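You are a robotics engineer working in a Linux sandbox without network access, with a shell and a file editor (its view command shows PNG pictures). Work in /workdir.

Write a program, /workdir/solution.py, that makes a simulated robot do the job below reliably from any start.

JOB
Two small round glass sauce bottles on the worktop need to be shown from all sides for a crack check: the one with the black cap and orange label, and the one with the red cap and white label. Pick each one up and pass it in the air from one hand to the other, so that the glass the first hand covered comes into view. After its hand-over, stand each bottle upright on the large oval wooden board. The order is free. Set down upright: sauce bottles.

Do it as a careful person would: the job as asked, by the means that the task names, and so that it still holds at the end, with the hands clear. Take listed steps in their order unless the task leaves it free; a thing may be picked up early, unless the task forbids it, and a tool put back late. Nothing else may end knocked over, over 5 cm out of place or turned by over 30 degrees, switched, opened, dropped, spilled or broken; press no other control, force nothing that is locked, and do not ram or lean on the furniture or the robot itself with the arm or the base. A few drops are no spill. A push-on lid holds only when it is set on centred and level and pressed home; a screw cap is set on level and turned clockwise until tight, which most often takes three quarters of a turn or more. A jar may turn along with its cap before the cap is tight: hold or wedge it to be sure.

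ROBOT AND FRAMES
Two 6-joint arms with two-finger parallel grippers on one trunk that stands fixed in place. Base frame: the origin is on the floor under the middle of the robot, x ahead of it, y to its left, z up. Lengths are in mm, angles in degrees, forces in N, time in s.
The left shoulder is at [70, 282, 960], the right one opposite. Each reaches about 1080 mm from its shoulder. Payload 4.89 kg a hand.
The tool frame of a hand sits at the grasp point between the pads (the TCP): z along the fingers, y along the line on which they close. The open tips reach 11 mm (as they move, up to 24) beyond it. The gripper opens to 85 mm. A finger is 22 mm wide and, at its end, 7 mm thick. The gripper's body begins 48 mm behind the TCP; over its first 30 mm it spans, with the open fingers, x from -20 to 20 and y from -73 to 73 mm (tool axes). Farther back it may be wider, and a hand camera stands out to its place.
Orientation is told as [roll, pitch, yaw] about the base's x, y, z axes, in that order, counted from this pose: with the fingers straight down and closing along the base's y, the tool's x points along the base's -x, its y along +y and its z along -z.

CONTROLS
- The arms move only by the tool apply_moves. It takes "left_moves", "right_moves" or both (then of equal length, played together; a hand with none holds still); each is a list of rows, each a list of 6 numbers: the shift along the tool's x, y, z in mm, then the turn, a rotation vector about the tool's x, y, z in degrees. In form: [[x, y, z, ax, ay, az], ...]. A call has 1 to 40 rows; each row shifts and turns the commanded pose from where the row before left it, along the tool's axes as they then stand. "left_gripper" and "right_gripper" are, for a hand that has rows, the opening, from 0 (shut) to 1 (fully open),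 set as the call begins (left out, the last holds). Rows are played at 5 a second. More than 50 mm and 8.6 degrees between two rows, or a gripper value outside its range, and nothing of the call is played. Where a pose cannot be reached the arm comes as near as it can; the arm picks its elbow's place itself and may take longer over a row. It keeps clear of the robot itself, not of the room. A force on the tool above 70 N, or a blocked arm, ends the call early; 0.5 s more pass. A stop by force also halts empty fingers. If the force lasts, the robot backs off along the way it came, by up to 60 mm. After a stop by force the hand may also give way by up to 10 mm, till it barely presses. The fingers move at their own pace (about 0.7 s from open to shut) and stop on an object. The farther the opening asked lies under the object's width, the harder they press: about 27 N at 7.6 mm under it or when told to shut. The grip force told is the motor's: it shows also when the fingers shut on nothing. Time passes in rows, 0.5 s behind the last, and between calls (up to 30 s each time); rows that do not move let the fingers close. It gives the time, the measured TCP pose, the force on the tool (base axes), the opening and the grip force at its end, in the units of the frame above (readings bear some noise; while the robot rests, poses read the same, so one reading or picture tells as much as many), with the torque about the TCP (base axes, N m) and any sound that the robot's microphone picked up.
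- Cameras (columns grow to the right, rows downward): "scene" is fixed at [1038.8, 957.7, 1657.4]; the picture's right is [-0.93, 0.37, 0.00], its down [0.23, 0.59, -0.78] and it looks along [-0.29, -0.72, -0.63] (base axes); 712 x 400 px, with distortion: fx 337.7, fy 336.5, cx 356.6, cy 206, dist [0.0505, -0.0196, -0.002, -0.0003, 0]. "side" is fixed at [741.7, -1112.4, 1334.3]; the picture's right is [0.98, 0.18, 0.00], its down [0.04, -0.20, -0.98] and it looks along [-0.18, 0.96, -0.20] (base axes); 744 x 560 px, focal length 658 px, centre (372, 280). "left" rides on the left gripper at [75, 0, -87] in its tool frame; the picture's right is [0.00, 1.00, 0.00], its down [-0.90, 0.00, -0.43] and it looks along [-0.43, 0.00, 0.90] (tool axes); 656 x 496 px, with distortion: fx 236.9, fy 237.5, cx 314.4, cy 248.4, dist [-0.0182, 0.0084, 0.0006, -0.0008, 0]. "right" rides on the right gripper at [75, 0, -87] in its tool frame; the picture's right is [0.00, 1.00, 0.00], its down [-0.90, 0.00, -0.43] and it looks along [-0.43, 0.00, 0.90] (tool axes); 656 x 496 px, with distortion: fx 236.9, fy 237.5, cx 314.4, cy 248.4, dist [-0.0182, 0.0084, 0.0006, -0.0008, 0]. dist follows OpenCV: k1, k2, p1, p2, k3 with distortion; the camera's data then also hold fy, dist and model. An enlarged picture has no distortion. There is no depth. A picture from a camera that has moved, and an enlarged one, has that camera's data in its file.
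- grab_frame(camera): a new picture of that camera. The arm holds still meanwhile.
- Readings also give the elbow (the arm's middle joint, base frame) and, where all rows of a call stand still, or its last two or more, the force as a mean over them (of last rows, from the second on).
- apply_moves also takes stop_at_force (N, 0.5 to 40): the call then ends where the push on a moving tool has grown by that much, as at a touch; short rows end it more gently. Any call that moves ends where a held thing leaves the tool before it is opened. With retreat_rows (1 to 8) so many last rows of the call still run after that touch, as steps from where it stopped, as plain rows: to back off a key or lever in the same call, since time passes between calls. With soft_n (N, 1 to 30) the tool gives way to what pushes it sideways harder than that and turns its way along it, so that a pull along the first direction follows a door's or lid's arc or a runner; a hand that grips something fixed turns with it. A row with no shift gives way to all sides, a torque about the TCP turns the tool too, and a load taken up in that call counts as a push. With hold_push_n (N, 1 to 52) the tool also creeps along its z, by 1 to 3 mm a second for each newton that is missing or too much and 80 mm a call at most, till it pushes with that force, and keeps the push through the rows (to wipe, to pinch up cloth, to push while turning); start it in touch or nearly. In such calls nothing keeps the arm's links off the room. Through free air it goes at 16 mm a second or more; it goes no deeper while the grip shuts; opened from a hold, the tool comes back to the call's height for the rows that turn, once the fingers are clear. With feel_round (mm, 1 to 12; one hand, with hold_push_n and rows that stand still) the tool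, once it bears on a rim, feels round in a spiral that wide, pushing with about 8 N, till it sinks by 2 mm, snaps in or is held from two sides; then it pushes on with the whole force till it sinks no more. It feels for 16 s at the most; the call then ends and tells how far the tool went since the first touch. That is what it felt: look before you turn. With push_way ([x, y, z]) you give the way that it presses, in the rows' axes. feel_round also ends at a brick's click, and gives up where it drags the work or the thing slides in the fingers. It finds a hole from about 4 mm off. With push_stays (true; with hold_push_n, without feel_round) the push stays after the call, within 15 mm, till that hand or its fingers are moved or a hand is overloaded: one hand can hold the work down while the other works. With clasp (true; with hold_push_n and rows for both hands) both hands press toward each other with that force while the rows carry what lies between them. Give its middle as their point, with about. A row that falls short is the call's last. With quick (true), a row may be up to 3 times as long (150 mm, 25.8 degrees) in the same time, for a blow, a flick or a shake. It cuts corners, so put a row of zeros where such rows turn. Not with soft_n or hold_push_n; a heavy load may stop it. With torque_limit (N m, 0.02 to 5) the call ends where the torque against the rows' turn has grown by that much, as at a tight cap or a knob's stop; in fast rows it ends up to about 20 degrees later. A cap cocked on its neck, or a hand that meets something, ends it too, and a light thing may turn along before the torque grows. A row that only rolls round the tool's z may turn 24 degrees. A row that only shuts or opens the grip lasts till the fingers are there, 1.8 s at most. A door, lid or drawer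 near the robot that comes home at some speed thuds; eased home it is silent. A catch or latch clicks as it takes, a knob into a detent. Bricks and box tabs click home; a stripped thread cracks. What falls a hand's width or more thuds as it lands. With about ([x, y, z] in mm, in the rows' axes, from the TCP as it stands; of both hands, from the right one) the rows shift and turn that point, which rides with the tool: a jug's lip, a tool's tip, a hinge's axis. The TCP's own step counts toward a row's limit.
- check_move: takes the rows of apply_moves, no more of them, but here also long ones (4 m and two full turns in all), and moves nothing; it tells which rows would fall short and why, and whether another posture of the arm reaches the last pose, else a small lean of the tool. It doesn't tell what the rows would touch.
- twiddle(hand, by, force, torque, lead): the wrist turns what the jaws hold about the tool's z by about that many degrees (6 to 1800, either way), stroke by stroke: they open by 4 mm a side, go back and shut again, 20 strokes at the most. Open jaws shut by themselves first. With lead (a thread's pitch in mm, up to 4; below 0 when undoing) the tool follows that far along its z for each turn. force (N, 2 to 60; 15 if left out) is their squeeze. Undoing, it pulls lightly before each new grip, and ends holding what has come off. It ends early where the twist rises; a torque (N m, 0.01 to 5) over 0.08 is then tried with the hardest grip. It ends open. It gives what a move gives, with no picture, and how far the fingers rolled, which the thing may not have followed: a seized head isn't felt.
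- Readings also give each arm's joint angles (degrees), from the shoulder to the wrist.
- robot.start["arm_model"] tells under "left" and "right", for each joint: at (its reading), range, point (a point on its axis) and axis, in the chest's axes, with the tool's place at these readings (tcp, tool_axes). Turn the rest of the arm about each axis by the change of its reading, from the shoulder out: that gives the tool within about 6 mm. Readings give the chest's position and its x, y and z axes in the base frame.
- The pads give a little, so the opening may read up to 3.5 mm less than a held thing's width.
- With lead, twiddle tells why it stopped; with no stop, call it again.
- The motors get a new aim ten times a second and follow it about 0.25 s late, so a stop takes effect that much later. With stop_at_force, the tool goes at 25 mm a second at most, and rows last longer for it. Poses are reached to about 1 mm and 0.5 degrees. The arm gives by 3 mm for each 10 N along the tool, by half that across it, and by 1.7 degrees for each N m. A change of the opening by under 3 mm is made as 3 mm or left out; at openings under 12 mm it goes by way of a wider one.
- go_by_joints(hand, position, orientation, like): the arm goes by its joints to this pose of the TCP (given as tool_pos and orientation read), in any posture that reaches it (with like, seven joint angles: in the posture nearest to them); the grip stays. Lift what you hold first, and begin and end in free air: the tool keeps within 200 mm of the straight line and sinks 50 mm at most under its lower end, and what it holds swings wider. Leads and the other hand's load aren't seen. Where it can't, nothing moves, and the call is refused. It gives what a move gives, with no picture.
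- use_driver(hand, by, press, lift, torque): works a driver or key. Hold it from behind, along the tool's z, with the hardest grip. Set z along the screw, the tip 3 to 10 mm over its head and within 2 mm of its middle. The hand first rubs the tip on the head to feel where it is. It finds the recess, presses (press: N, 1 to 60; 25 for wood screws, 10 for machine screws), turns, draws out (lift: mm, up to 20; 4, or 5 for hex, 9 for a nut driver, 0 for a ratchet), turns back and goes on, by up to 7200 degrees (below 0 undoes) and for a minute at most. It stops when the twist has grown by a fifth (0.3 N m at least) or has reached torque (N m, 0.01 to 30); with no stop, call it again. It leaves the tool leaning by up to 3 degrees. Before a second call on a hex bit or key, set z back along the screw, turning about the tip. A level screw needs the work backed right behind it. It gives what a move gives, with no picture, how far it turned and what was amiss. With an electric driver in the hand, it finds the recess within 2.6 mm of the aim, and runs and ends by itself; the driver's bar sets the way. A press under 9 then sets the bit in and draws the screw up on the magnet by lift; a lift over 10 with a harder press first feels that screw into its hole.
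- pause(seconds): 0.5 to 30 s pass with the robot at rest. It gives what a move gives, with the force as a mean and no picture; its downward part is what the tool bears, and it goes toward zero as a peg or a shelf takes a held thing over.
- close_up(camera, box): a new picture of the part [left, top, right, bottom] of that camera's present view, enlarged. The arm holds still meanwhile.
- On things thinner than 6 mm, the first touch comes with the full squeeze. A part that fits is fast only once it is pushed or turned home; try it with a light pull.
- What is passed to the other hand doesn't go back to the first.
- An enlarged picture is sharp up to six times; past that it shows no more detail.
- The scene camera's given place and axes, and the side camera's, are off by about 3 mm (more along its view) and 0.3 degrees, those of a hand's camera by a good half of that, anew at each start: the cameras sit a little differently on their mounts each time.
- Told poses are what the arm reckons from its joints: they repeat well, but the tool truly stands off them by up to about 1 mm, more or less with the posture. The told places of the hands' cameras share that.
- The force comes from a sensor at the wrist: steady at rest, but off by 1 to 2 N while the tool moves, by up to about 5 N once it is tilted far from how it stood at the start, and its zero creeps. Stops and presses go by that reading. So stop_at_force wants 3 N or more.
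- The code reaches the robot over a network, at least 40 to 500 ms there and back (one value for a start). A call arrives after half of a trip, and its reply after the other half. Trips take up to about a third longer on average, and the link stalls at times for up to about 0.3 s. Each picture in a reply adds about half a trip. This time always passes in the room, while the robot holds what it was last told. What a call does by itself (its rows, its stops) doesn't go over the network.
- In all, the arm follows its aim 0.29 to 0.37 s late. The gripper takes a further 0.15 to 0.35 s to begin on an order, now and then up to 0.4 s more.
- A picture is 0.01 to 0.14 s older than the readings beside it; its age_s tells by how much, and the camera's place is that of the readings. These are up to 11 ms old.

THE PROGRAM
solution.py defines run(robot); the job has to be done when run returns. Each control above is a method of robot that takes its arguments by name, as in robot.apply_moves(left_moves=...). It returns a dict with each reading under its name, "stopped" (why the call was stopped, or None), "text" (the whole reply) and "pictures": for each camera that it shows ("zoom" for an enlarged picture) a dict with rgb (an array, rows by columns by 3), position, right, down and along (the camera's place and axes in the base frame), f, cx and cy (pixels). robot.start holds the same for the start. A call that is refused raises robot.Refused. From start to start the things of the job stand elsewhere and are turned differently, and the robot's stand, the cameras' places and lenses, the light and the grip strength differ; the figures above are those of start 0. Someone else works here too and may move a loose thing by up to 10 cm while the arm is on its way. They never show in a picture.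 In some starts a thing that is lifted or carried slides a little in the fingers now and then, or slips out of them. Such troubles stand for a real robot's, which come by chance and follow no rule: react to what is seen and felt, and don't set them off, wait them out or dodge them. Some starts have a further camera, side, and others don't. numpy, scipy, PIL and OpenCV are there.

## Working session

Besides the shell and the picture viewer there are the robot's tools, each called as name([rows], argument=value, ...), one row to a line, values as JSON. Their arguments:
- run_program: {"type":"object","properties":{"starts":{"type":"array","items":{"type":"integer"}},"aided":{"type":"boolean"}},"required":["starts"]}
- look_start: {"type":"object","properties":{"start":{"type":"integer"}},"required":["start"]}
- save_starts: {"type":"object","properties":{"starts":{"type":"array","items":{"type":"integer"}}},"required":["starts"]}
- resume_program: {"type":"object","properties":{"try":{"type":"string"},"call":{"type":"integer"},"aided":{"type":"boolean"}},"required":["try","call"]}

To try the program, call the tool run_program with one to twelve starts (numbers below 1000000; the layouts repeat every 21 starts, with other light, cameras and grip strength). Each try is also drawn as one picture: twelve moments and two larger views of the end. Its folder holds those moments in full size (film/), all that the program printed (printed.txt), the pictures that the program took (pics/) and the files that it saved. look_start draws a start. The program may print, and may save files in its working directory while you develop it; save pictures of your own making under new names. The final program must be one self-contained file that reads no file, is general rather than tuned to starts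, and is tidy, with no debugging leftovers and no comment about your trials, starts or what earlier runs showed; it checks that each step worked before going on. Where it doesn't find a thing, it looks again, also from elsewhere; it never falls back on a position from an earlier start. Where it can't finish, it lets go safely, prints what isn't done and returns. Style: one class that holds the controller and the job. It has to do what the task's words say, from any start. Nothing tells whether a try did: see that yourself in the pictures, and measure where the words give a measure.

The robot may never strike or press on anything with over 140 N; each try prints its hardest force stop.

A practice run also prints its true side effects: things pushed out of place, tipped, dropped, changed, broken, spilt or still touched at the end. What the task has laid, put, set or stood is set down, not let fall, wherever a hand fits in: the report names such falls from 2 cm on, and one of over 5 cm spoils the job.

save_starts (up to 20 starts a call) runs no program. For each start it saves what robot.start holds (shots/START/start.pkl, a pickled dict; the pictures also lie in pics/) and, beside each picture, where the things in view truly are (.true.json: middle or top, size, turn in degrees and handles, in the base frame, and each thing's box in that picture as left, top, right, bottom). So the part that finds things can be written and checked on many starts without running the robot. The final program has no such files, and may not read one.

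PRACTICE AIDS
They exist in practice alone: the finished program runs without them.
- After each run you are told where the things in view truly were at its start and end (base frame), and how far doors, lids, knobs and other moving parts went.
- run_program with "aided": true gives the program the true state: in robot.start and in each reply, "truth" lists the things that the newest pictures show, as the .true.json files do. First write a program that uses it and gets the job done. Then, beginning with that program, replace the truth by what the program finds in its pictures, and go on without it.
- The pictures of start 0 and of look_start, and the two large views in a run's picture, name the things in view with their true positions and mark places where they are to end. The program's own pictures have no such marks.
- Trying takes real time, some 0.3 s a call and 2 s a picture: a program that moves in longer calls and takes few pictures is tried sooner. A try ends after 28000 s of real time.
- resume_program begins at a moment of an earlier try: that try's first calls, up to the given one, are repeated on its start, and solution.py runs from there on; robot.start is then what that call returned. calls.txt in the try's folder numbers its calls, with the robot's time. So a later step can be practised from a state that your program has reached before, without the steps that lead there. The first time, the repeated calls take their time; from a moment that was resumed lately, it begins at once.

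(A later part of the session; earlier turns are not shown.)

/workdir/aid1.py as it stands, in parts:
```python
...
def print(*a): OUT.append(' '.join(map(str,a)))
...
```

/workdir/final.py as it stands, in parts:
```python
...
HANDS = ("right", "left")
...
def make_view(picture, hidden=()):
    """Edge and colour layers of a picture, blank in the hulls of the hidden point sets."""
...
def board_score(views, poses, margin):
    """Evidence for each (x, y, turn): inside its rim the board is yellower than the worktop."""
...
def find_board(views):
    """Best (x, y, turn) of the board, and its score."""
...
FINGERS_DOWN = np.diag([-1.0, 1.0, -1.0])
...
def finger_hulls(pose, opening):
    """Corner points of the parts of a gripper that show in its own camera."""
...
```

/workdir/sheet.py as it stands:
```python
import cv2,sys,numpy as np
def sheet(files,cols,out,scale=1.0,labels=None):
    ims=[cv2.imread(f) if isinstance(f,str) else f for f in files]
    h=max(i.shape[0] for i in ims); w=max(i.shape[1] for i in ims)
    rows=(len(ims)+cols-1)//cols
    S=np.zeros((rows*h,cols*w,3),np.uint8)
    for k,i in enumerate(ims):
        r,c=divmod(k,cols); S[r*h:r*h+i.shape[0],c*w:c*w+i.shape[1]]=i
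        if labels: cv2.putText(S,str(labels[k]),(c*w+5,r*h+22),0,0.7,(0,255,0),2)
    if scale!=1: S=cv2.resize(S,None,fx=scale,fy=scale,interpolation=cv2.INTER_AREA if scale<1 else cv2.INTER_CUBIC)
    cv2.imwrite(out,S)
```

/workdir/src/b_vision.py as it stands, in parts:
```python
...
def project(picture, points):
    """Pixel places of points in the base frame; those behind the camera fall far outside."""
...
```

```bash
cd /workdir; cat > an.py <<'E'
import re,sys,numpy as np,glob
def vec(s): return np.array([float(x) for x in s.split(',')])
for d in sys.argv[1:]:
    L=open(d+'/log.txt').read().split('\n')
    tr={};print('==',d);errs={};hold={}
    for l in L:
        if l.startswith('!!!'): print('   ',l)
        m=re.match(r'(\d+) ([\d.]+) (\S+):',l)
        if m:
            old=dict(tr)
            for k,v,t in re.findall(r'(br|ch|ol)\[([-\d,]+)\]t(\d+)',l): tr[k]=(vec(v),int(t))
            H={h:(vec(p),float(w),float(f)) for h,p,w,f in re.findall(r'\| ([RL])\[([-\d,]+)\] w([\d.]+) f(-?\d+)',l)}
            for h,(p,w,f) in H.items():
                if w<60:
                    for k in ('br','ch'):
                        if k in tr and np.linalg.norm((tr[k][0]-p)[:2])<30:
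                            g=p[2]-tr[k][0][2]
                            if (h,k) in hold and abs(g-hold[h,k])>2.5: print('    slide',m.group(1),m.group(3),h,k,hold[h,k],'->',g,'w',w,'f',f,'tilt',tr[k][1])
                            if f<30: print('    weak',l[:150])
                            if tr[k][1]>2: print('    tilt',m.group(1),m.group(3),k,tr[k][1])
                            hold[h,k]=g
                else: hold.pop((h,'br'),0);hold.pop((h,'ch'),0)
            for k in tr:
                if k in old and np.linalg.norm(tr[k][0]-old[k][0])>2.5 and not any(kk==k for _,kk in hold): print('    moved',m.group(1),m.group(3),k,old[k],tr[k])
            ex=l[l.rfind(']  ')+1:] if False else l.split("['",1)[1] if "['" in l else ''
            if ex and 'lower' not in m.group(3): print('    note',m.group(1),m.group(3),ex)
            prev=None
            continue
        m=re.match(r'\s+fit (\w+) (\S+) \[([-\d,]+)\] lean \[([-\d,]+)\] ([-\d.]+)',l)
        if m and tr:
            k='ch' if m.group(1)=='red' else 'br'
            if k not in tr: continue
            e=vec(m.group(3))-tr[k][0];s=float(m.group(5));tag=m.group(2)
            if np.linalg.norm(e[:2])<25 and (tag.startswith('check') or prev!=(k,tag)): errs.setdefault(tag,[]).append((np.linalg.norm(e[:2]),e[2],s,np.linalg.norm(vec(m.group(4)))));prev=(k,tag)
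            elif np.linalg.norm(e[:2])>=25: errs.setdefault('false '+tag,[]).append((0,0,s,0))
        m=re.match(r'\s+board \[([-\d,]+)\] ([-\d.]+)',l)
        if m and 'ol' in tr: errs.setdefault('board',[]).append((np.linalg.norm(vec(m.group(1))[:2]-tr['ol'][0][:2]),0,float(m.group(2)),0))
    out=[]
    for t,v in errs.items():
        v=np.array(v);t=t.replace('find_bottle/','').replace('find_again','fa').replace('check_hold','ch').replace('stand_on_board','sob').replace('approach','app')
        out.append(f"{t}:max{v[:,2].max():.1f}" if t.startswith('false') else f"{t}:e{v[:,0].max():.0f} z{v[:,1].min():.0f}..{v[:,1].max():.0f} s{v[:,2].min():.2f}"+(f" l{v[:,3].max():.0f}" if v[:,3].max() else ''))
    print('   ',' | '.join(out))
E
python3 an.py runs/007_* runs/008_*
```

```text
== runs/007_start19
    slide 75 pick R ch 78.0 -> 96.0 w 49.3 f 44.0 tilt 1
    !!! RuntimeError: the chilli sauce bottle has slid down in the right hand
    moved 78 grip/release/let_go/let_go ch (array([1048.,  -74.,  900.]), 1) (array([1042.,  -65.,  900.]), 0)
    board:e17 z0..0 s0.26 | survey:e6 z-2..1 s2.08 | false survey:max1.2 | survey:e5 z-3..-1 s2.40 | fa/app:e4 z-4..-2 s1.72 | false fa/app:max0.9 | ch/pick:e16 z-5..0 s2.07 l9 | ch/hand_over:e4 z-3..-2 s2.21 l2 | ch/sob:e5 z-3..-2 s2.37 l1 | fa/sob:e3 z-4..-2 s3.36 | false fa/sob:max0.4
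== runs/007_start3
    tilt 80 travel/hand_over ch 3
    tilt 81 grip/hand_over ch 3
    tilt 82 travel/hand_over ch 3
    tilt 85 hand_over ch 3
    tilt 86 grip/hand_over ch 3
    tilt 86 grip/hand_over ch 3
    tilt 87 grip/release/hand_over ch 3
    tilt 88 withdraw/release/hand_over ch 3
    tilt 93 travel/stand_on_board ch 3
    tilt 95 stand_on_board ch 3
    board:e20 z0..0 s0.23 | survey:e2 z1..2 s1.53 | false survey:max1.0 | survey:e1 z0..1 s1.41 | fa/app:e1 z-1..0 s2.09 | false fa/app:max1.1 | ch/pick:e16 z-1..0 s2.42 l4 | ch/hand_over:e9 z-2..-1 s2.25 l3 | ch/sob:e9 z-2..-1 s2.74 l2 | fa/sob:e2 z-1..-1 s2.84
== runs/008_start10
    board:e13 z0..0 s0.31 | survey:e4 z0..3 s1.70 | false survey:max1.3 | survey:e3 z-1..2 s1.70 | fa/app:e2 z0..3 s2.06 | false fa/app:max0.6 | ch/pick:e10 z1..3 s2.53 l3 | ch/hand_over:e4 z1..2 s2.15 l2 | ch/sob:e3 z2..2 s2.60 l1 | fa/sob:e1 z-1..0 s3.40
== runs/008_start13
    tilt 30 travel/hand_over br 10
    tilt 31 grip/hand_over br 10
    tilt 32 travel/hand_over br 10
    tilt 35 hand_over br 4
    tilt 38 hand_over br 4
    tilt 39 grip/hand_over br 4
    tilt 39 grip/hand_over br 4
    tilt 46 travel/stand_on_board br 3
    tilt 48 stand_on_board br 3
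    moved 50 grip/release/stand_on_board br (array([800., 357., 927.]), 2) (array([796., 358., 926.]), 0)
    board:e9 z0..0 s0.25 | survey:e3 z-1..3 s1.83 | false survey:max1.4 | survey:e2 z0..2 s1.85 | fa/app:e3 z0..2 s2.37 | false fa/app:max0.5 | ch/pick:e9 z1..3 s2.54 l2 | false ch/pick:max2.7 | ch/hand_over:e18 z0..5 s1.73 l14 | ch/sob:e5 z1..2 s1.74 l2 | fa/sob:e1 z-1..0 s3.26
== runs/008_start14
    board:e8 z0..0 s0.26 | survey:e4 z-2..4 s2.22 | false survey:max1.2 | survey:e4 z-2..4 s2.33 | fa/app:e2 z1..4 s1.76 | false fa/app:max0.2 | ch/pick:e8 z3..7 s2.09 l2 | ch/hand_over:e3 z2..5 s1.70 l2 | ch/sob:e3 z4..4 s2.29 l1 | fa/sob:e1 z0..1 s3.08
== runs/008_start18
    weak 24 35.5 grip/pick: br[961,-167,900]t0 ol[750,180,900]t0 ch[933,-237,900]t0 | R[930,-240,978] w48.8 f29 F[-2,4,1] | L[640,170,1200] w85.0 f0 F[-0,-0,1]
    weak 25 37.0 pick: br[961,-167,900]t0 ol[750,180,900]t0 ch[930,-239,929]t0 | R[927,-242,1008] w48.8 f29 F[-0,4,-3] | L[640,170,1200] w85.0 f0 F[-1,-0,0] 
    weak 27 39.1 pick: br[961,-167,900]t0 ol[750,180,900]t0 ch[914,-252,968]t0 | R[911,-254,1046] w48.8 f29 F[0,5,-3] | L[640,170,1200] w85.0 f0 F[-0,-0,1] 
    weak 29 41.5 pick: br[961,-167,900]t0 ol[750,180,900]t0 ch[839,-308,968]t0 | R[836,-311,1047] w48.8 f29 F[-0,4,-3] | L[640,170,1200] w85.0 f0 F[-0,-0,1] 
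    weak 30 46.5 travel/hand_over: br[961,-167,900]t0 ol[750,180,900]t0 ch[770,-6,968]t0 | R[768,-10,1046] w48.8 f28 F[1,2,-3] | L[640,170,1200] w85.0 f0 F[-0,
    weak 31 47.3 grip/hand_over: br[961,-167,900]t0 ol[750,180,900]t0 ch[770,-6,968]t0 | R[768,-10,1046] w48.8 f29 F[1,2,-2] | L[640,170,1200] w85.0 f0 F[-0,-0
    weak 32 49.2 travel/hand_over: br[961,-167,900]t0 ol[750,180,900]t0 ch[770,-6,968]t0 | R[768,-10,1046] w48.8 f29 F[1,3,-2] | L[708,110,1051] w85.0 f0 F[1,-
    weak 35 52.8 hand_over: br[961,-167,900]t0 ol[750,180,900]t0 ch[770,-6,968]t0 | R[768,-10,1046] w48.8 f28 F[0,2,-2] | L[770,-8,1001] w85.0 f0 F[1,-0,1] 
    weak 36 54.9 grip/hand_over: br[961,-167,900]t0 ol[750,180,900]t0 ch[770,-6,968]t0 | R[768,-10,1046] w48.8 f28 F[0,3,-2] | L[770,-7,1001] w49.5 f28 F[1,-1,
    weak 36 54.9 grip/hand_over: br[961,-167,900]t0 ol[750,180,900]t0 ch[770,-6,968]t0 | R[768,-10,1046] w48.8 f28 F[0,3,-2] | L[770,-7,1001] w49.5 f28 F[1,-1,
    weak 37 56.4 grip/release/hand_over: br[961,-167,900]t0 ol[750,180,900]t0 ch[769,-6,967]t0 | R[768,-9,1048] w85.0 f0 F[3,3,5] | L[770,-7,1000] w49.5 f28 F[
    weak 38 58.7 withdraw/release/hand_over: br[961,-167,900]t0 ol[750,180,900]t0 ch[770,-6,968]t0 | R[708,-112,1063] w85.0 f0 F[1,4,2] | L[770,-8,1001] w49.5 
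    weak 43 64.1 travel/stand_on_board: br[961,-167,900]t0 ol[750,180,900]t0 ch[793,238,968]t0 | R[708,-112,1063] w85.0 f0 F[1,3,2] | L[794,237,1000] w49.5 f29
    weak 45 66.7 stand_on_board: br[961,-167,900]t0 ol[750,180,900]t0 ch[794,238,945]t0 | R[708,-112,1063] w85.0 f0 F[1,3,2] | L[795,237,978] w49.5 f29 F[-1,-1
    weak 46 68.8 lower/stand_on_board: br[961,-167,900]t0 ol[750,180,900]t0 ch[794,237,926]t0 | R[708,-112,1063] w85.0 f0 F[1,3,2] | L[795,237,959] w49.5 f29 F
    weak 74 105.5 grip/pick: br[961,-166,900]t0 ol[750,180,900]t0 ch[794,237,926]t0 | R[957,-167,990] w45.6 f29 F[-0,5,-1] | L[640,170,1200] w85.0 f0 F[-0,-0,1
    weak 75 106.9 pick: br[956,-167,930]t0 ol[750,180,900]t0 ch[794,237,926]t0 | R[952,-168,1019] w45.6 f29 F[-1,5,-5] | L[640,170,1200] w85.0 f0 F[-0,-0,1] 
    weak 77 109.1 pick: br[937,-172,969]t0 ol[750,180,900]t0 ch[794,237,926]t0 | R[933,-174,1058] w45.6 f29 F[-1,5,-4] | L[640,170,1200] w85.0 f0 F[0,-0,1] 
    weak 79 111.9 pick: br[818,-206,969]t0 ol[750,180,900]t0 ch[794,237,926]t0 | R[814,-208,1058] w45.6 f28 F[0,5,-4] | L[640,170,1200] w85.0 f0 F[0,-0,0] 
    weak 80 116.3 travel/hand_over: br[768,-7,968]t0 ol[750,180,900]t0 ch[794,237,926]t0 | R[766,-11,1058] w45.6 f29 F[1,2,-2] | L[640,170,1200] w85.0 f0 F[0,-
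    weak 81 117.2 grip/hand_over: br[768,-7,969]t0 ol[750,180,900]t0 ch[794,237,926]t0 | R[766,-11,1058] w45.6 f29 F[1,2,-2] | L[640,170,1200] w85.0 f0 F[0,-0,
    weak 82 119.1 travel/hand_over: br[768,-7,969]t0 ol[750,180,900]t0 ch[794,237,926]t0 | R[766,-11,1058] w45.6 f29 F[2,3,-2] | L[706,112,1060] w85.0 f0 F[1,-
    weak 85 122.7 hand_over: br[768,-7,969]t0 ol[750,180,900]t0 ch[794,237,926]t0 | R[766,-11,1058] w45.6 f28 F[2,3,-2] | L[769,-8,1011] w85.0 f0 F[1,-0,1] 
    weak 86 125.1 grip/hand_over: br[768,-7,968]t0 ol[750,180,900]t0 ch[794,237,926]t0 | R[767,-11,1058] w45.6 f28 F[2,2,-2] | L[769,-8,1011] w44.9 f28 F[0,1,1
    weak 86 125.1 grip/hand_over: br[768,-7,968]t0 ol[750,180,900]t0 ch[794,237,926]t0 | R[767,-11,1058] w45.6 f28 F[2,2,-2] | L[769,-8,1011] w44.9 f28 F[0,1,1
    weak 87 126.6 grip/release/hand_over: br[768,-6,967]t1 ol[750,180,900]t0 ch[794,237,926]t0 | R[767,-11,1058] w84.6 f0 F[2,3,4] | L[769,-7,1009] w44.9 f28 F
    weak 88 128.9 withdraw/release/hand_over: br[768,-6,967]t0 ol[750,180,900]t0 ch[794,237,926]t0 | R[707,-114,1074] w84.6 f0 F[1,4,2] | L[769,-7,1010] w44.9 
    weak 93 133.1 travel/stand_on_board: br[742,40,969]t1 ol[750,180,900]t0 ch[794,237,926]t0 | R[706,-114,1074] w84.6 f0 F[2,4,2] | L[744,40,1011] w44.9 f28 F
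    weak 95 135.7 stand_on_board: br[743,40,945]t0 ol[750,180,900]t0 ch[794,237,926]t0 | R[706,-114,1074] w84.6 f0 F[2,4,2] | L[744,40,987] w44.9 f29 F[-0,-0,2
    weak 96 137.7 lower/stand_on_board: br[743,41,926]t0 ol[750,180,900]t0 ch[794,237,926]t0 | R[706,-114,1074] w84.6 f0 F[2,4,2] | L[744,40,968] w44.9 f28 F[-
    board:e53 z0..0 s0.25 | survey:e4 z1..4 s1.99 | false survey:max1.2 | survey:e4 z1..4 s2.62 | fa/app:e2 z0..0 s1.91 | false fa/app:max0.7 | ch/pick:e11 z-2..2 s2.29 l2 | ch/hand_over:e5 z-1..2 s2.35 l2 | ch/sob:e4 z-1..-1 s2.40 l1 | fa/sob:e2 z-1..2 s2.77
== runs/008_start20
    weak 24 34.9 grip/pick: br[1006,-117,900]t0 ol[750,230,900]t0 ch[885,-211,900]t0 | R[882,-212,978] w49.7 f27 F[-6,-2,0] | L[639,169,1199] w85.0 f0 F[0,2,4]
    weak 25 36.4 pick: br[1006,-117,900]t0 ol[750,230,900]t0 ch[880,-213,931]t0 | R[877,-214,1009] w49.7 f27 F[-4,-2,-4] | L[640,169,1199] w85.0 f0 F[0,2,4] 
    weak 27 38.6 pick: br[1006,-117,900]t0 ol[750,230,900]t0 ch[862,-217,967]t0 | R[859,-218,1045] w49.7 f26 F[-4,-1,-4] | L[639,169,1199] w85.0 f0 F[-0,2,4] 
    weak 29 40.2 pick: br[1006,-117,900]t0 ol[750,230,900]t0 ch[820,-228,967]t0 | R[817,-229,1046] w49.7 f26 F[-4,-2,-3] | L[639,169,1199] w85.0 f0 F[-0,2,4] 
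    slide 30 travel/hand_over R ch 79.0 -> 82.0 w 49.7 f 26.0 tilt 0
    weak 30 45.0 travel/hand_over: br[1006,-117,900]t0 ol[750,230,900]t0 ch[770,49,964]t0 | R[769,47,1046] w49.7 f26 F[-4,-0,-4] | L[639,169,1199] w85.0 f0 F[-
    weak 31 45.9 grip/hand_over: br[1006,-117,900]t0 ol[750,230,900]t0 ch[770,49,963]t0 | R[769,47,1046] w49.7 f26 F[-4,-0,-4] | L[639,169,1199] w85.0 f0 F[0,2
    weak 32 47.8 travel/hand_over: br[1006,-117,900]t0 ol[750,230,900]t0 ch[770,49,963]t0 | R[769,47,1046] w49.7 f26 F[-4,-1,-4] | L[700,158,1052] w85.0 f0 F[1
    weak 35 51.6 hand_over: br[1006,-117,900]t0 ol[750,230,900]t0 ch[770,49,963]t0 | R[769,47,1046] w49.7 f26 F[-4,-1,-4] | L[771,50,995] w85.0 f0 F[1,2,4] 
    weak 36 53.9 grip/hand_over: br[1006,-117,900]t0 ol[750,230,900]t0 ch[771,50,963]t0 | R[770,47,1046] w49.7 f26 F[-3,1,-4] | L[770,50,995] w48.3 f26 F[0,1,4
    weak 36 53.9 grip/hand_over: br[1006,-117,900]t0 ol[750,230,900]t0 ch[771,50,963]t0 | R[770,47,1046] w49.7 f26 F[-3,1,-4] | L[770,50,995] w48.3 f26 F[0,1,4
    weak 37 55.4 grip/release/hand_over: br[1006,-117,900]t0 ol[750,230,900]t0 ch[771,49,962]t0 | R[770,47,1046] w84.7 f0 F[-4,-1,-0] | L[771,50,994] w48.3 f26
    weak 38 57.7 withdraw/release/hand_over: br[1006,-117,900]t0 ol[750,230,900]t0 ch[771,49,962]t0 | R[717,-60,1063] w84.7 f0 F[-4,0,-1] | L[771,49,994] w48.3
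    weak 43 63.3 travel/stand_on_board: br[1006,-117,900]t0 ol[750,230,900]t0 ch[805,293,971]t0 | R[717,-60,1063] w84.7 f0 F[-4,0,-1] | L[805,293,1002] w48.3 f
    weak 45 65.1 stand_on_board: br[1006,-117,900]t0 ol[750,230,900]t0 ch[799,294,946]t0 | R[717,-60,1063] w84.7 f0 F[-4,0,-1] | L[799,294,978] w48.3 f26 F[-1,
    weak 46 67.1 lower/stand_on_board: br[1006,-117,900]t0 ol[750,230,900]t0 ch[800,294,926]t0 | R[717,-60,1063] w84.7 f0 F[-5,-0,-0] | L[799,294,958] w48.3 f2
    weak 74 104.2 grip/pick: br[1006,-117,900]t0 ol[750,230,900]t0 ch[799,294,926]t0 | R[1004,-117,990] w45.1 f27 F[-4,-2,0] | L[640,170,1200] w84.7 f0 F[0,2,4
    weak 75 105.7 pick: br[1001,-118,930]t0 ol[750,230,900]t0 ch[799,294,926]t0 | R[999,-119,1020] w45.1 f27 F[-5,-2,-4] | L[640,170,1200] w84.7 f0 F[0,2,4] 
    weak 77 108.0 pick: br[982,-124,968]t0 ol[750,230,900]t0 ch[799,294,926]t0 | R[980,-124,1058] w45.1 f26 F[-4,-2,-4] | L[640,170,1200] w84.7 f0 F[0,2,4] 
    weak 79 111.4 pick: br[817,-176,968]t0 ol[750,230,900]t0 ch[799,294,926]t0 | R[815,-177,1059] w45.1 f26 F[-4,-2,-4] | L[640,170,1200] w84.7 f0 F[0,2,4] 
    slide 80 travel/hand_over R br 91.0 -> 96.0 w 44.4 f 26.0 tilt 1
    weak 80 116.0 travel/hand_over: br[767,43,963]t1 ol[750,230,900]t0 ch[799,294,926]t0 | R[766,41,1059] w44.4 f26 F[-4,-1,-4] | L[640,170,1200] w84.7 f0 F[0,
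    weak 81 116.9 grip/hand_over: br[767,43,963]t1 ol[750,230,900]t0 ch[799,294,926]t0 | R[766,41,1059] w44.4 f26 F[-4,-1,-4] | L[640,170,1200] w84.7 f0 F[0,2,
    weak 82 118.8 travel/hand_over: br[767,43,963]t1 ol[750,230,900]t0 ch[799,294,926]t0 | R[767,41,1059] w44.4 f25 F[-4,-1,-4] | L[700,160,1060] w84.7 f0 F[1,
    weak 85 122.6 hand_over: br[767,43,963]t1 ol[750,230,900]t0 ch[799,294,926]t0 | R[767,41,1059] w44.4 f26 F[-4,-1,-4] | L[767,43,1005] w84.7 f0 F[1,3,4] 
    weak 86 124.8 grip/hand_over: br[767,43,962]t1 ol[750,230,900]t0 ch[799,294,926]t0 | R[766,41,1059] w44.4 f26 F[-4,0,-4] | L[768,43,1005] w45.5 f27 F[1,2,4
    weak 86 124.8 grip/hand_over: br[767,43,962]t1 ol[750,230,900]t0 ch[799,294,926]t0 | R[766,41,1059] w44.4 f26 F[-4,0,-4] | L[768,43,1005] w45.5 f27 F[1,2,4
    weak 87 126.9 grip/release/hand_over: br[768,43,962]t1 ol[750,230,900]t0 ch[799,294,926]t0 | R[767,41,1059] w85.0 f0 F[-4,-0,-0] | L[768,43,1005] w45.5 f26
    weak 88 129.2 withdraw/release/hand_over: br[768,43,962]t1 ol[750,230,900]t0 ch[799,294,926]t0 | R[714,-66,1076] w85.0 f0 F[-4,-1,-1] | L[768,43,1004] w45.
    weak 93 133.8 travel/stand_on_board: br[744,135,972]t0 ol[750,230,900]t0 ch[799,294,926]t0 | R[714,-66,1076] w85.0 f0 F[-4,-0,-0] | L[744,134,1015] w45.5 f
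    weak 95 135.6 stand_on_board: br[744,134,948]t1 ol[750,230,900]t0 ch[799,294,926]t0 | R[714,-66,1076] w85.0 f0 F[-4,-0,-1] | L[744,134,991] w45.5 f26 F[-0,
    weak 96 137.8 lower/stand_on_board: br[744,134,926]t1 ol[750,230,900]t0 ch[799,294,926]t0 | R[714,-66,1076] w85.0 f0 F[-4,-1,-0] | L[744,135,969] w45.5 f26
    board:e15 z0..0 s0.25 | survey:e2 z-1..3 s1.46 | false survey:max0.7 | survey:e2 z-1..1 s2.00 | fa/app:e10 z-2..0 s1.56 | false fa/app:max0.3 | ch/pick:e13 z-3..-1 s2.18 l3 | ch/hand_over:e6 z-4..0 s1.39 l3 | ch/sob:e3 z-3..-2 s2.06 l1 | fa/sob:e1 z-2..0 s2.32 | false fa/sob:max-0.2
== runs/008_start4
    slide 43 travel/stand_on_board L br 43.0 -> 48.0 w 44.5 f 31.0 tilt 0
    weak 79 126.6 pick: br[806,50,926]t0 ol[748,-18,900]t0 ch[819,-209,971]t1 | R[814,-210,1051] w48.8 f29 F[1,-1,-1] | L[640,170,1200] w85.1 f0 F[0,0,-0] 
    weak 93 149.3 travel/stand_on_board: br[806,50,926]t0 ol[748,-18,900]t0 ch[732,-100,966]t1 | R[637,-228,1068] w85.1 f0 F[0,0,2] | L[733,-103,1002] w48.8 f2
    weak 95 151.4 stand_on_board: br[806,50,926]t0 ol[748,-18,900]t0 ch[732,-100,942]t1 | R[636,-228,1068] w85.1 f0 F[0,0,2] | L[733,-102,978] w48.8 f29 F[0,0,
    weak 96 153.6 lower/stand_on_board: br[806,50,926]t0 ol[748,-18,900]t0 ch[731,-100,926]t0 | R[636,-228,1068] w85.1 f0 F[1,-0,2] | L[733,-101,962] w48.8 f28
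    board:e10 z0..0 s0.18 | survey:e3 z-1..4 s1.45 | false survey:max0.5 | survey:e4 z0..4 s2.59 | fa/app:e4 z-2..4 s2.01 | ch/pick:e7 z-4..-1 s3.11 l1 | ch/hand_over:e4 z-2..1 s2.23 l2 | ch/sob:e2 z-2..-2 s1.85 l2 | fa/sob:e3 z-1..-1 s3.03 | false fa/app:max-0.2
== runs/008_start6
    weak 24 35.5 grip/pick: br[1067,-201,900]t0 ol[800,180,900]t0 ch[991,-201,900]t0 | R[988,-202,979] w49.2 f21 F[-3,2,-2] | L[640,170,1200] w85.2 f0 F[-2,-0,
    slide 25 pick R ch 79.0 -> 102.0 w 49.2 f 21.0 tilt 0
    weak 25 37.7 pick: br[1067,-201,900]t0 ol[800,180,900]t0 ch[988,-202,905]t0 | R[984,-203,1007] w49.2 f21 F[-3,3,-7] | L[640,170,1200] w85.2 f0 F[-2,-0,3] 
    !!! RuntimeError: the chilli sauce bottle has slid down in the right hand
    weak 27 39.6 lower/let_go/let_go: br[1067,-201,900]t0 ol[800,180,900]t0 ch[989,-202,900]t0 | R[984,-203,1003] w49.2 f20 F[-2,3,-3] | L[640,170,1200] w85.2 
    weak 53 75.0 grip/pick: br[1067,-201,900]t0 ol[800,180,900]t0 ch[989,-203,900]t0 | R[987,-203,978] w49.2 f21 F[-3,3,-3] | L[640,170,1200] w85.2 f0 F[-2,-1,
    weak 54 76.6 pick: br[1067,-201,900]t0 ol[800,180,900]t0 ch[984,-205,930]t0 | R[982,-205,1008] w49.2 f21 F[-2,2,-7] | L[640,170,1200] w85.2 f0 F[-1,-1,3] 
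    weak 56 78.9 pick: br[1067,-201,900]t0 ol[800,180,900]t0 ch[964,-209,968]t0 | R[963,-209,1046] w49.2 f21 F[-2,3,-7] | L[640,170,1200] w85.2 f0 F[-1,-1,3] 
    weak 58 81.3 pick: br[1067,-201,900]t0 ol[800,180,900]t0 ch[865,-233,968]t0 | R[863,-233,1046] w49.2 f20 F[-2,3,-7] | L[640,170,1200] w85.2 f0 F[-1,-0,3] 
    weak 59 85.9 travel/hand_over: br[1067,-201,900]t0 ol[800,180,900]t0 ch[818,-1,973]t1 | R[817,-3,1051] w49.2 f21 F[-4,4,-7] | L[640,170,1200] w85.2 f0 F[-2
    weak 60 86.8 grip/hand_over: br[1067,-201,900]t0 ol[800,180,900]t0 ch[818,-2,973]t1 | R[817,-3,1051] w49.2 f21 F[-4,4,-8] | L[640,170,1200] w85.2 f0 F[-2,-
    weak 61 89.0 travel/hand_over: br[1067,-201,900]t0 ol[800,180,900]t0 ch[818,-2,973]t1 | R[817,-3,1051] w49.2 f21 F[-4,4,-7] | L[755,114,1051] w85.2 f0 F[-2
    weak 64 92.6 hand_over: br[1067,-201,900]t0 ol[800,180,900]t0 ch[818,-2,973]t1 | R[817,-3,1051] w49.2 f21 F[-3,4,-8] | L[820,4,1002] w85.2 f0 F[-2,-1,4] 
    weak 65 95.0 grip/hand_over: br[1067,-201,900]t0 ol[800,180,900]t0 ch[820,-2,973]t1 | R[818,-3,1051] w48.8 f21 F[5,4,-7] | L[818,3,1003] w50.0 f20 F[-10,-1
    weak 65 95.0 grip/hand_over: br[1067,-201,900]t0 ol[800,180,900]t0 ch[820,-2,973]t1 | R[818,-3,1051] w48.8 f21 F[5,4,-7] | L[818,3,1003] w50.0 f20 F[-10,-1
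    weak 66 97.5 grip/release/hand_over: br[1067,-201,900]t0 ol[800,180,900]t0 ch[822,-1,972]t1 | R[820,-3,1052] w85.2 f0 F[-3,4,-4] | L[820,3,1002] w50.0 f21 
    weak 67 99.8 withdraw/release/hand_over: br[1067,-201,900]t0 ol[800,180,900]t0 ch[822,-1,972]t1 | R[757,-106,1067] w85.2 f0 F[-4,5,-3] | L[820,3,1002] w50.
    weak 72 106.5 travel/stand_on_board: br[1067,-201,900]t0 ol[800,180,900]t0 ch[847,251,971]t0 | R[757,-106,1067] w85.2 f0 F[-3,4,-4] | L[842,252,1003] w49.6
    weak 74 108.3 stand_on_board: br[1067,-201,900]t0 ol[800,180,900]t0 ch[847,251,947]t1 | R[757,-106,1067] w85.2 f0 F[-3,4,-4] | L[843,252,978] w49.6 f20 F[-
    weak 75 110.6 lower/stand_on_board: br[1067,-201,900]t0 ol[800,180,900]t0 ch[847,252,926]t0 | R[757,-106,1067] w85.2 f0 F[-4,5,-4] | L[842,253,958] w49.6 f
    weak 103 149.2 grip/pick: br[1067,-201,900]t0 ol[800,180,900]t0 ch[846,252,926]t0 | R[1063,-202,990] w45.2 f21 F[-2,2,-3] | L[639,170,1200] w85.2 f0 F[-1,-
    weak 104 150.8 pick: br[1062,-202,930]t0 ol[800,180,900]t0 ch[846,252,926]t0 | R[1059,-202,1020] w45.2 f21 F[-2,2,-7] | L[639,170,1200] w85.2 f0 F[-1,-1,3]
    weak 106 153.0 pick: br[1043,-207,968]t0 ol[800,180,900]t0 ch[846,252,926]t0 | R[1039,-207,1058] w45.2 f21 F[-2,3,-7] | L[639,170,1200] w85.2 f0 F[-1,-1,3]
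    weak 108 156.7 pick: br[863,-245,967]t0 ol[800,180,900]t0 ch[846,252,926]t0 | R[860,-246,1058] w45.2 f20 F[-2,3,-6] | L[639,170,1200] w85.2 f0 F[-1,-1,3] 
    weak 109 161.3 travel/hand_over: br[818,-7,967]t0 ol[800,180,900]t0 ch[846,252,926]t0 | R[816,-10,1058] w45.2 f21 F[-4,4,-8] | L[639,170,1200] w85.2 f0 F[-
    weak 110 162.2 grip/hand_over: br[818,-7,968]t0 ol[800,180,900]t0 ch[846,252,926]t0 | R[816,-10,1058] w45.2 f21 F[-4,4,-7] | L[639,170,1200] w85.2 f0 F[-1,
    weak 111 164.4 travel/hand_over: br[818,-8,968]t0 ol[800,180,900]t0 ch[846,252,926]t0 | R[816,-10,1058] w45.2 f21 F[-4,4,-7] | L[757,114,1060] w85.2 f0 F[-
    weak 114 168.3 hand_over: br[818,-7,968]t0 ol[800,180,900]t0 ch[846,252,926]t0 | R[816,-10,1058] w45.2 f21 F[-4,4,-7] | L[818,-8,1006] w84.8 f0 F[-2,-0,3] 
    weak 115 170.7 grip/hand_over: br[818,-7,967]t0 ol[800,180,900]t0 ch[846,252,926]t0 | R[816,-10,1058] w45.2 f20 F[-4,4,-8] | L[818,-8,1006] w45.6 f21 F[-2,
    weak 115 170.7 grip/hand_over: br[818,-7,967]t0 ol[800,180,900]t0 ch[846,252,926]t0 | R[816,-10,1058] w45.2 f20 F[-4,4,-8] | L[818,-8,1006] w45.6 f21 F[-2,
    weak 116 172.2 grip/release/hand_over: br[818,-8,967]t0 ol[800,180,900]t0 ch[846,252,926]t0 | R[816,-10,1058] w84.8 f0 F[-4,4,-4] | L[818,-9,1005] w45.6 f2
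    weak 117 174.6 withdraw/release/hand_over: br[818,-8,967]t0 ol[800,180,900]t0 ch[846,252,926]t0 | R[756,-113,1075] w84.8 f0 F[-3,5,-4] | L[818,-9,1005] w45
    weak 122 179.4 travel/stand_on_board: br[794,85,971]t0 ol[800,180,900]t0 ch[846,252,926]t0 | R[756,-112,1075] w84.8 f0 F[-4,4,-4] | L[795,85,1011] w45.2 f2
    weak 124 181.2 stand_on_board: br[794,84,946]t0 ol[800,180,900]t0 ch[846,252,926]t0 | R[756,-112,1075] w84.8 f0 F[-3,4,-4] | L[796,83,986] w45.2 f20 F[-2,-
    weak 125 183.3 lower/stand_on_board: br[794,84,926]t0 ol[800,180,900]t0 ch[846,252,926]t0 | R[756,-112,1075] w84.8 f0 F[-4,4,-4] | L[795,84,966] w45.2 f20 
    board:e9 z0..0 s0.28 | survey:e3 z-3..-1 s0.87 | false survey:max0.7 | survey:e4 z-4..-1 s1.47 | fa/app:e2 z-4..-2 s1.98 | false fa/app:max1.3 | ch/pick:e20 z-4..-2 s2.13 l7 | ch/hand_over:e5 z-5..-3 s2.06 l2 | ch/sob:e5 z-4..-4 s2.53 l2 | fa/sob:e0 z-3..-3 s2.84 | false fa/sob:max-0.1
== runs/008_start7
    board:e9 z0..0 s0.24 | survey:e5 z0..4 s1.60 | false survey:max1.1 | survey:e4 z-1..3 s1.76 | fa/app:e3 z0..1 s1.86 | false fa/app:max1.0 | ch/pick:e10 z0..3 s2.60 l3 | ch/hand_over:e4 z-1..2 s2.06 l2 | ch/sob:e6 z2..2 s2.05 l2 | fa/sob:e4 z-1..0 s2.95 | false fa/sob:max-0.3
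```

```bash
cd /workdir; sed -i "/if f<30: print/d" an.py; sed -i "s/if tr\[k\]\[1\]>2: print/if tr[k][1]>4 or (tr[k][1]>1 and 'lower' in m.group(3)): print/" an.py
cat > t8.py <<'E'
import pickle,glob,cv2,numpy as np,sys
from final import *
def load(d):
    P=pickle.load(open(d+'/log.pkl','rb'))
    for p in P: p['pic']['rgb']=cv2.imdecode(p['pic']['rgb'],1)
    return P
def pose(st,h): return np.array(st[h+'_tool_pos']),Rotation.from_euler('xyz',st[h+'_orientation'],degrees=True).as_matrix()@FINGERS_DOWN
def mv(p): return make_view(p['pic'],finger_hulls(pose(p['st'],p['cam']),p['st'][p['cam']+'_grip_width']) if p['cam'] in HANDS else ())
if __name__=='__main__':
  for d in sorted(glob.glob('runs/00[78]_*')):
    P=load(d)
    b=[t for p in P for t in p['truth'] or [] if 'board' in t['name']][0]
    T=np.array([*b['centre'][:2],(b['turn']+90)%180-90 if 'turn' in b else 0]) 
    if 'turn' not in b: print(b);break
    for i,p in enumerate(P):
        if p['cam']=='scene' and 'stand_on' in p['tag']:
            V=[mv(q) for q in P[i-2:i+1]]
            s=''
            for vs in ([V[0]],[V[1]],[V[2]],V):
                r,sc=find_board(vs);s+=' | e%3.0f %.2f true %.2f'%(np.linalg.norm(r[:2]-T[:2]),sc,board_score(vs,T[None],12)[0])
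            print(d[5:],s)
E
python3 t8.py
```

```text
{'name': 'olive wood board', 'centre': [682.0, 188.0, 913.0], 'size': [305.0, 660.0, 26.0], 'yaw': -177.0, 'tilt': 0, 'foot_top_z': [900.0, 926.0]}
```

```bash
cd /workdir; sed -i "s/b\['turn'\]/b['yaw']/; s/'turn' in b/'yaw' in b/; s/'turn' not in b/'yaw' not in b/" t8.py; python3 t8.py
```

```text
007_start19  | e277 0.21 true 0.10 | e 36 0.17 true 0.10 | e 17 0.56 true 0.35 | e 17 0.26 true 0.18
007_start19  | e284 0.17 true 0.10 | e458 0.22 true 0.11 | e 18 0.61 true 0.41 | e 15 0.26 true 0.21
007_start3  | e138 0.23 true 0.08 | e482 0.20 true 0.13 | e  9 0.51 true 0.35 | e  6 0.26 true 0.19
007_start3  | e251 0.23 true 0.05 | e463 0.20 true 0.13 | e 18 0.55 true 0.31 | e 20 0.23 true 0.16
008_start10  | e134 0.20 true 0.18 | e648 0.23 true 0.11 | e 16 0.65 true 0.48 | e 12 0.31 true 0.26
008_start10  | e 34 0.26 true 0.18 | e649 0.20 true 0.14 | e 19 0.60 true 0.51 | e  7 0.33 true 0.27
008_start13  | e176 0.22 true 0.13 | e441 0.25 true 0.08 | e 13 0.50 true 0.46 | e  9 0.25 true 0.22
008_start13  | e 44 0.19 true 0.14 | e643 0.26 true 0.05 | e  7 0.52 true 0.49 | e  8 0.27 true 0.23
008_start14  | e150 0.23 true 0.15 | e620 0.23 true 0.09 | e 15 0.53 true 0.47 | e  2 0.26 true 0.24
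008_start14  | e138 0.22 true 0.15 | e620 0.17 true 0.16 | e 12 0.53 true 0.45 | e  2 0.27 true 0.25
008_start18  | e148 0.25 true 0.20 | e591 0.17 true 0.03 | e 34 0.49 true 0.33 | e 23 0.25 true 0.19
008_start18  | e130 0.25 true 0.21 | e537 0.21 true 0.08 | e 53 0.49 true 0.35 | e 54 0.25 true 0.21
008_start20  | e 28 0.21 true 0.19 | e627 0.27 true 0.06 | e 15 0.50 true 0.44 | e 16 0.25 true 0.23
008_start20  | e 30 0.21 true 0.18 | e637 0.28 true 0.11 | e 18 0.55 true 0.43 | e  8 0.28 true 0.24
008_start4  | e143 0.24 true 0.13 | e195 0.18 true 0.05 | e 20 0.56 true 0.29 | e  9 0.18 true 0.15
008_start4  | e361 0.21 true 0.10 | e352 0.20 true 0.11 | e 19 0.60 true 0.31 | e  1 0.20 true 0.17
008_start6  | e122 0.20 true 0.18 | e587 0.23 true 0.08 | e  9 0.59 true 0.42 | e  6 0.28 true 0.22
008_start6  | e123 0.21 true 0.19 | e576 0.20 true 0.10 | e  8 0.59 true 0.42 | e  8 0.29 true 0.24
008_start7  | e145 0.24 true 0.18 | e603 0.27 true 0.12 | e 19 0.50 true 0.40 | e  7 0.24 true 0.23
008_start7  | e122 0.24 true 0.17 | e524 0.26 true 0.10 | e 21 0.53 true 0.47 | e  6 0.29 true 0.25
```

```bash
cd /workdir; cat > t9.py <<'E'
from t8 import *
from sheet import sheet
ims=[]
for d,k in (('runs/008_start18',1),('runs/008_start4',0)):
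    P=load(d)
    b=[t for p in P for t in p['truth'] or [] if 'board' in t['name']][0]
    T=np.array([*b['centre'][:2],(b['yaw']+90)%180-90])
    p=[p for p in P if p['cam']=='scene' and 'stand_on' in p['tag']][k]
    v=mv(p);r,s=find_board([v])
    for base in (p['pic']['rgb'].copy(),np.dstack([np.clip((v.hue+1.1)*300*v.woody,0,255)]*3).astype(np.uint8)):
        im=cv2.resize(base,None,fx=3,fy=3)
        for q,c in ((T,(0,255,0)),(r,(255,0,255))):
            a=np.linspace(0,2*np.pi,60);z=q[0]+1j*q[1]+np.exp(1j*np.radians(q[2]))*(151*np.cos(a)+330j*np.sin(a))
            for u in project(p['pic'],np.column_stack([z.real,z.imag,0*a+926])): cv2.circle(im,tuple(int(x) for x in (u+.5)*3),2,c,-1)
        ims.append(im[350:1150,850:1450])
cv2.imwrite('my/b1.png',np.hstack(ims)[:,:,::-1][::1,::1])
im=cv2.imread('my/b1.png');cv2.imwrite('my/b1.png',cv2.resize(im,None,fx=.62,fy=.62,interpolation=cv2.INTER_AREA))
E
python3 t9.py
```

```text
(no output)
```

View /workdir/my/b1.png

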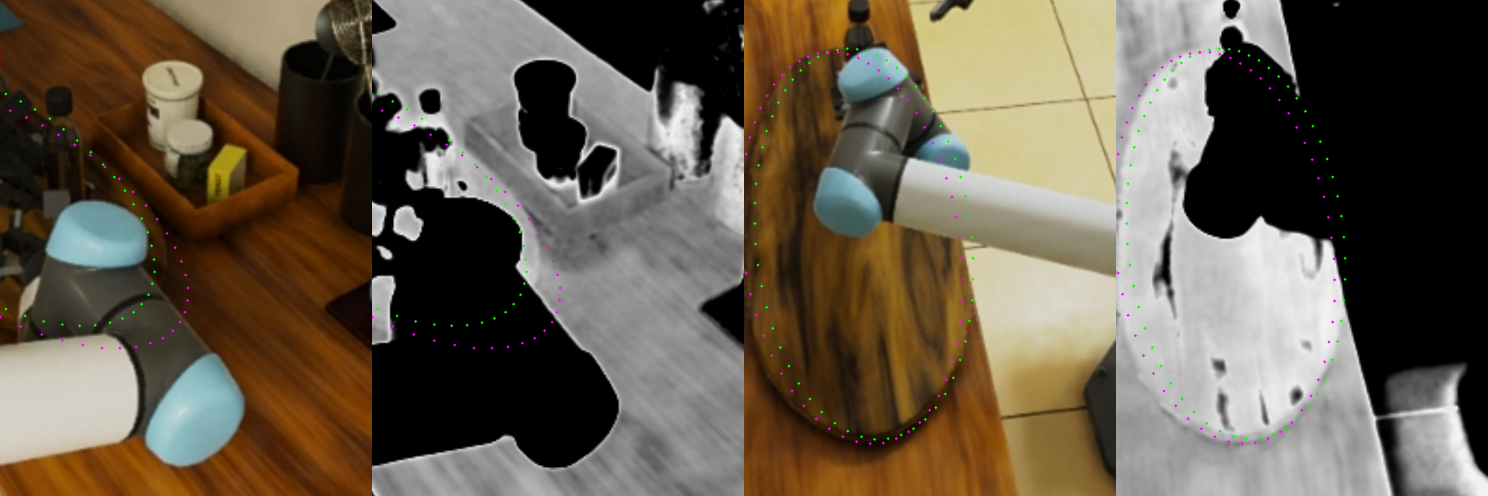

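```bash
cd /workdir; cat > t10.py <<'E'
from t8 import *
for d in sorted(glob.glob('runs/00[78]_*')):
    P=load(d)
    b=[t for p in P for t in p['truth'] or [] if 'board' in t['name']][0]
    T=np.array([*b['centre'][:2],(b['yaw']+90)%180-90])
    for i,p in enumerate(P):
        if p['cam']=='scene':
            if 'stand_on' in p['tag']: V=[mv(q) for q in P[i-2:i+1]]
            else:
                if i>5: continue
                V=[mv(q) for q in P[i-4:i+1]];old,_=find_board(V);continue
            s=''
            for vs in ([V[2]],V):
                r,sc=find_board(vs)
                offs=np.array([[0,0,0],[50,0,0],[-50,0,0],[0,70,0],[0,-70,0],[100,0,0],[-100,0,0],[0,100,0],[0,-100,0]])
                s+=' | '+' '.join('%4.1f'%x for x in board_score(vs,old+offs,18)/board_score(vs,r[None],18)[0])
            print(d[9:].ljust(8),s)
E
python3 t10.py
```

```text
start19   |  0.7  0.3 -0.1  0.2  0.3  0.0 -0.0  0.1  0.2 |  0.7  0.4 -0.0  0.1  0.2 -0.2 -0.0  0.1  0.2
start19   |  0.8  0.4 -0.1  0.2  0.2  0.0  0.0  0.1  0.1 |  0.9  0.3 -0.0  0.3  0.3 -0.1  0.0  0.2  0.3
start3    |  1.0 -0.0  0.2  0.3  0.2 -0.1  0.0  0.2 -0.1 |  1.1  0.1  0.2  0.3  0.3 -0.3  0.0  0.1  0.1
start3    |  1.0  0.1  0.1  0.2  0.1 -0.1 -0.1  0.1 -0.0 |  1.1  0.1  0.1  0.2  0.1 -0.3  0.0  0.0 -0.1
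start10   |  0.9  0.3 -0.1  0.4  0.3 -0.0 -0.1  0.3  0.1 |  0.9  0.1 -0.1  0.4  0.4 -0.1 -0.1  0.3  0.2
start10   |  0.9  0.3 -0.0  0.4  0.2  0.0 -0.1  0.3  0.2 |  0.9  0.0 -0.0  0.4  0.4 -0.1 -0.1  0.4  0.3
start13   |  0.8  0.2 -0.0  0.3  0.2  0.0 -0.0  0.2  0.1 |  0.8  0.1 -0.1  0.3  0.3  0.0 -0.1  0.2  0.2
start13   |  0.9  0.3 -0.1  0.2  0.2 -0.1  0.0  0.2  0.1 |  0.9  0.0 -0.1  0.3  0.3 -0.1 -0.0  0.2  0.2
start14   |  0.9  0.4  0.1  0.0  0.3 -0.0  0.2  0.1  0.3 |  0.9  0.1  0.1  0.2  0.4  0.0  0.1  0.2  0.3
start14   |  0.9  0.2  0.1  0.0  0.2 -0.1 -0.0  0.1  0.1 |  0.9 -0.1  0.0  0.2  0.4 -0.2 -0.1  0.2  0.2
start18   |  0.8  0.0 -0.2  0.5  0.7 -0.1  0.0  0.3  0.6 |  0.9 -0.1 -0.3  0.4  0.6 -0.1  0.0  0.4  0.6
start18   |  0.6  0.0 -0.1  0.5  0.7 -0.2 -0.0  0.3  0.6 |  0.8 -0.1 -0.1  0.4  0.6 -0.2 -0.0  0.4  0.6
start20   |  1.0  0.1  0.1  0.2  0.2 -0.1  0.2  0.2  0.1 |  0.9 -0.1 -0.1  0.2  0.2 -0.1  0.2  0.2  0.2
start20   |  1.1  0.1  0.1  0.2  0.2  0.0  0.2  0.1  0.3 |  1.0  0.1 -0.0  0.3  0.2 -0.0  0.1  0.3  0.3
start4    |  0.7  0.3  0.0  0.0  0.2  0.2  0.0  0.1  0.1 |  1.0  0.3  0.0  0.1  0.0  0.2 -0.0  0.0 -0.0
start4    |  0.7  0.3 -0.0  0.1  0.1  0.3  0.1  0.1  0.0 |  1.0  0.3 -0.1  0.2  0.1  0.1  0.0  0.1  0.0
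start6    |  0.8  0.3  0.1  0.3  0.3 -0.1  0.0  0.1  0.1 |  1.0  0.1 -0.0  0.4  0.3 -0.1 -0.0  0.3  0.2
start6    |  0.9  0.4 -0.0  0.3  0.2 -0.1  0.1  0.2  0.2 |  0.9  0.2 -0.0  0.4  0.3 -0.1  0.1  0.3  0.3
start7    |  0.8  0.3  0.2  0.2  0.3 -0.1  0.2  0.1  0.0 |  1.0  0.1  0.0  0.3  0.4 -0.1  0.1  0.2  0.2
start7    |  0.9  0.3  0.2  0.2  0.1 -0.1 -0.0  0.2  0.0 |  0.9 -0.0  0.0  0.3  0.3 -0.1 -0.0  0.2  0.2
```

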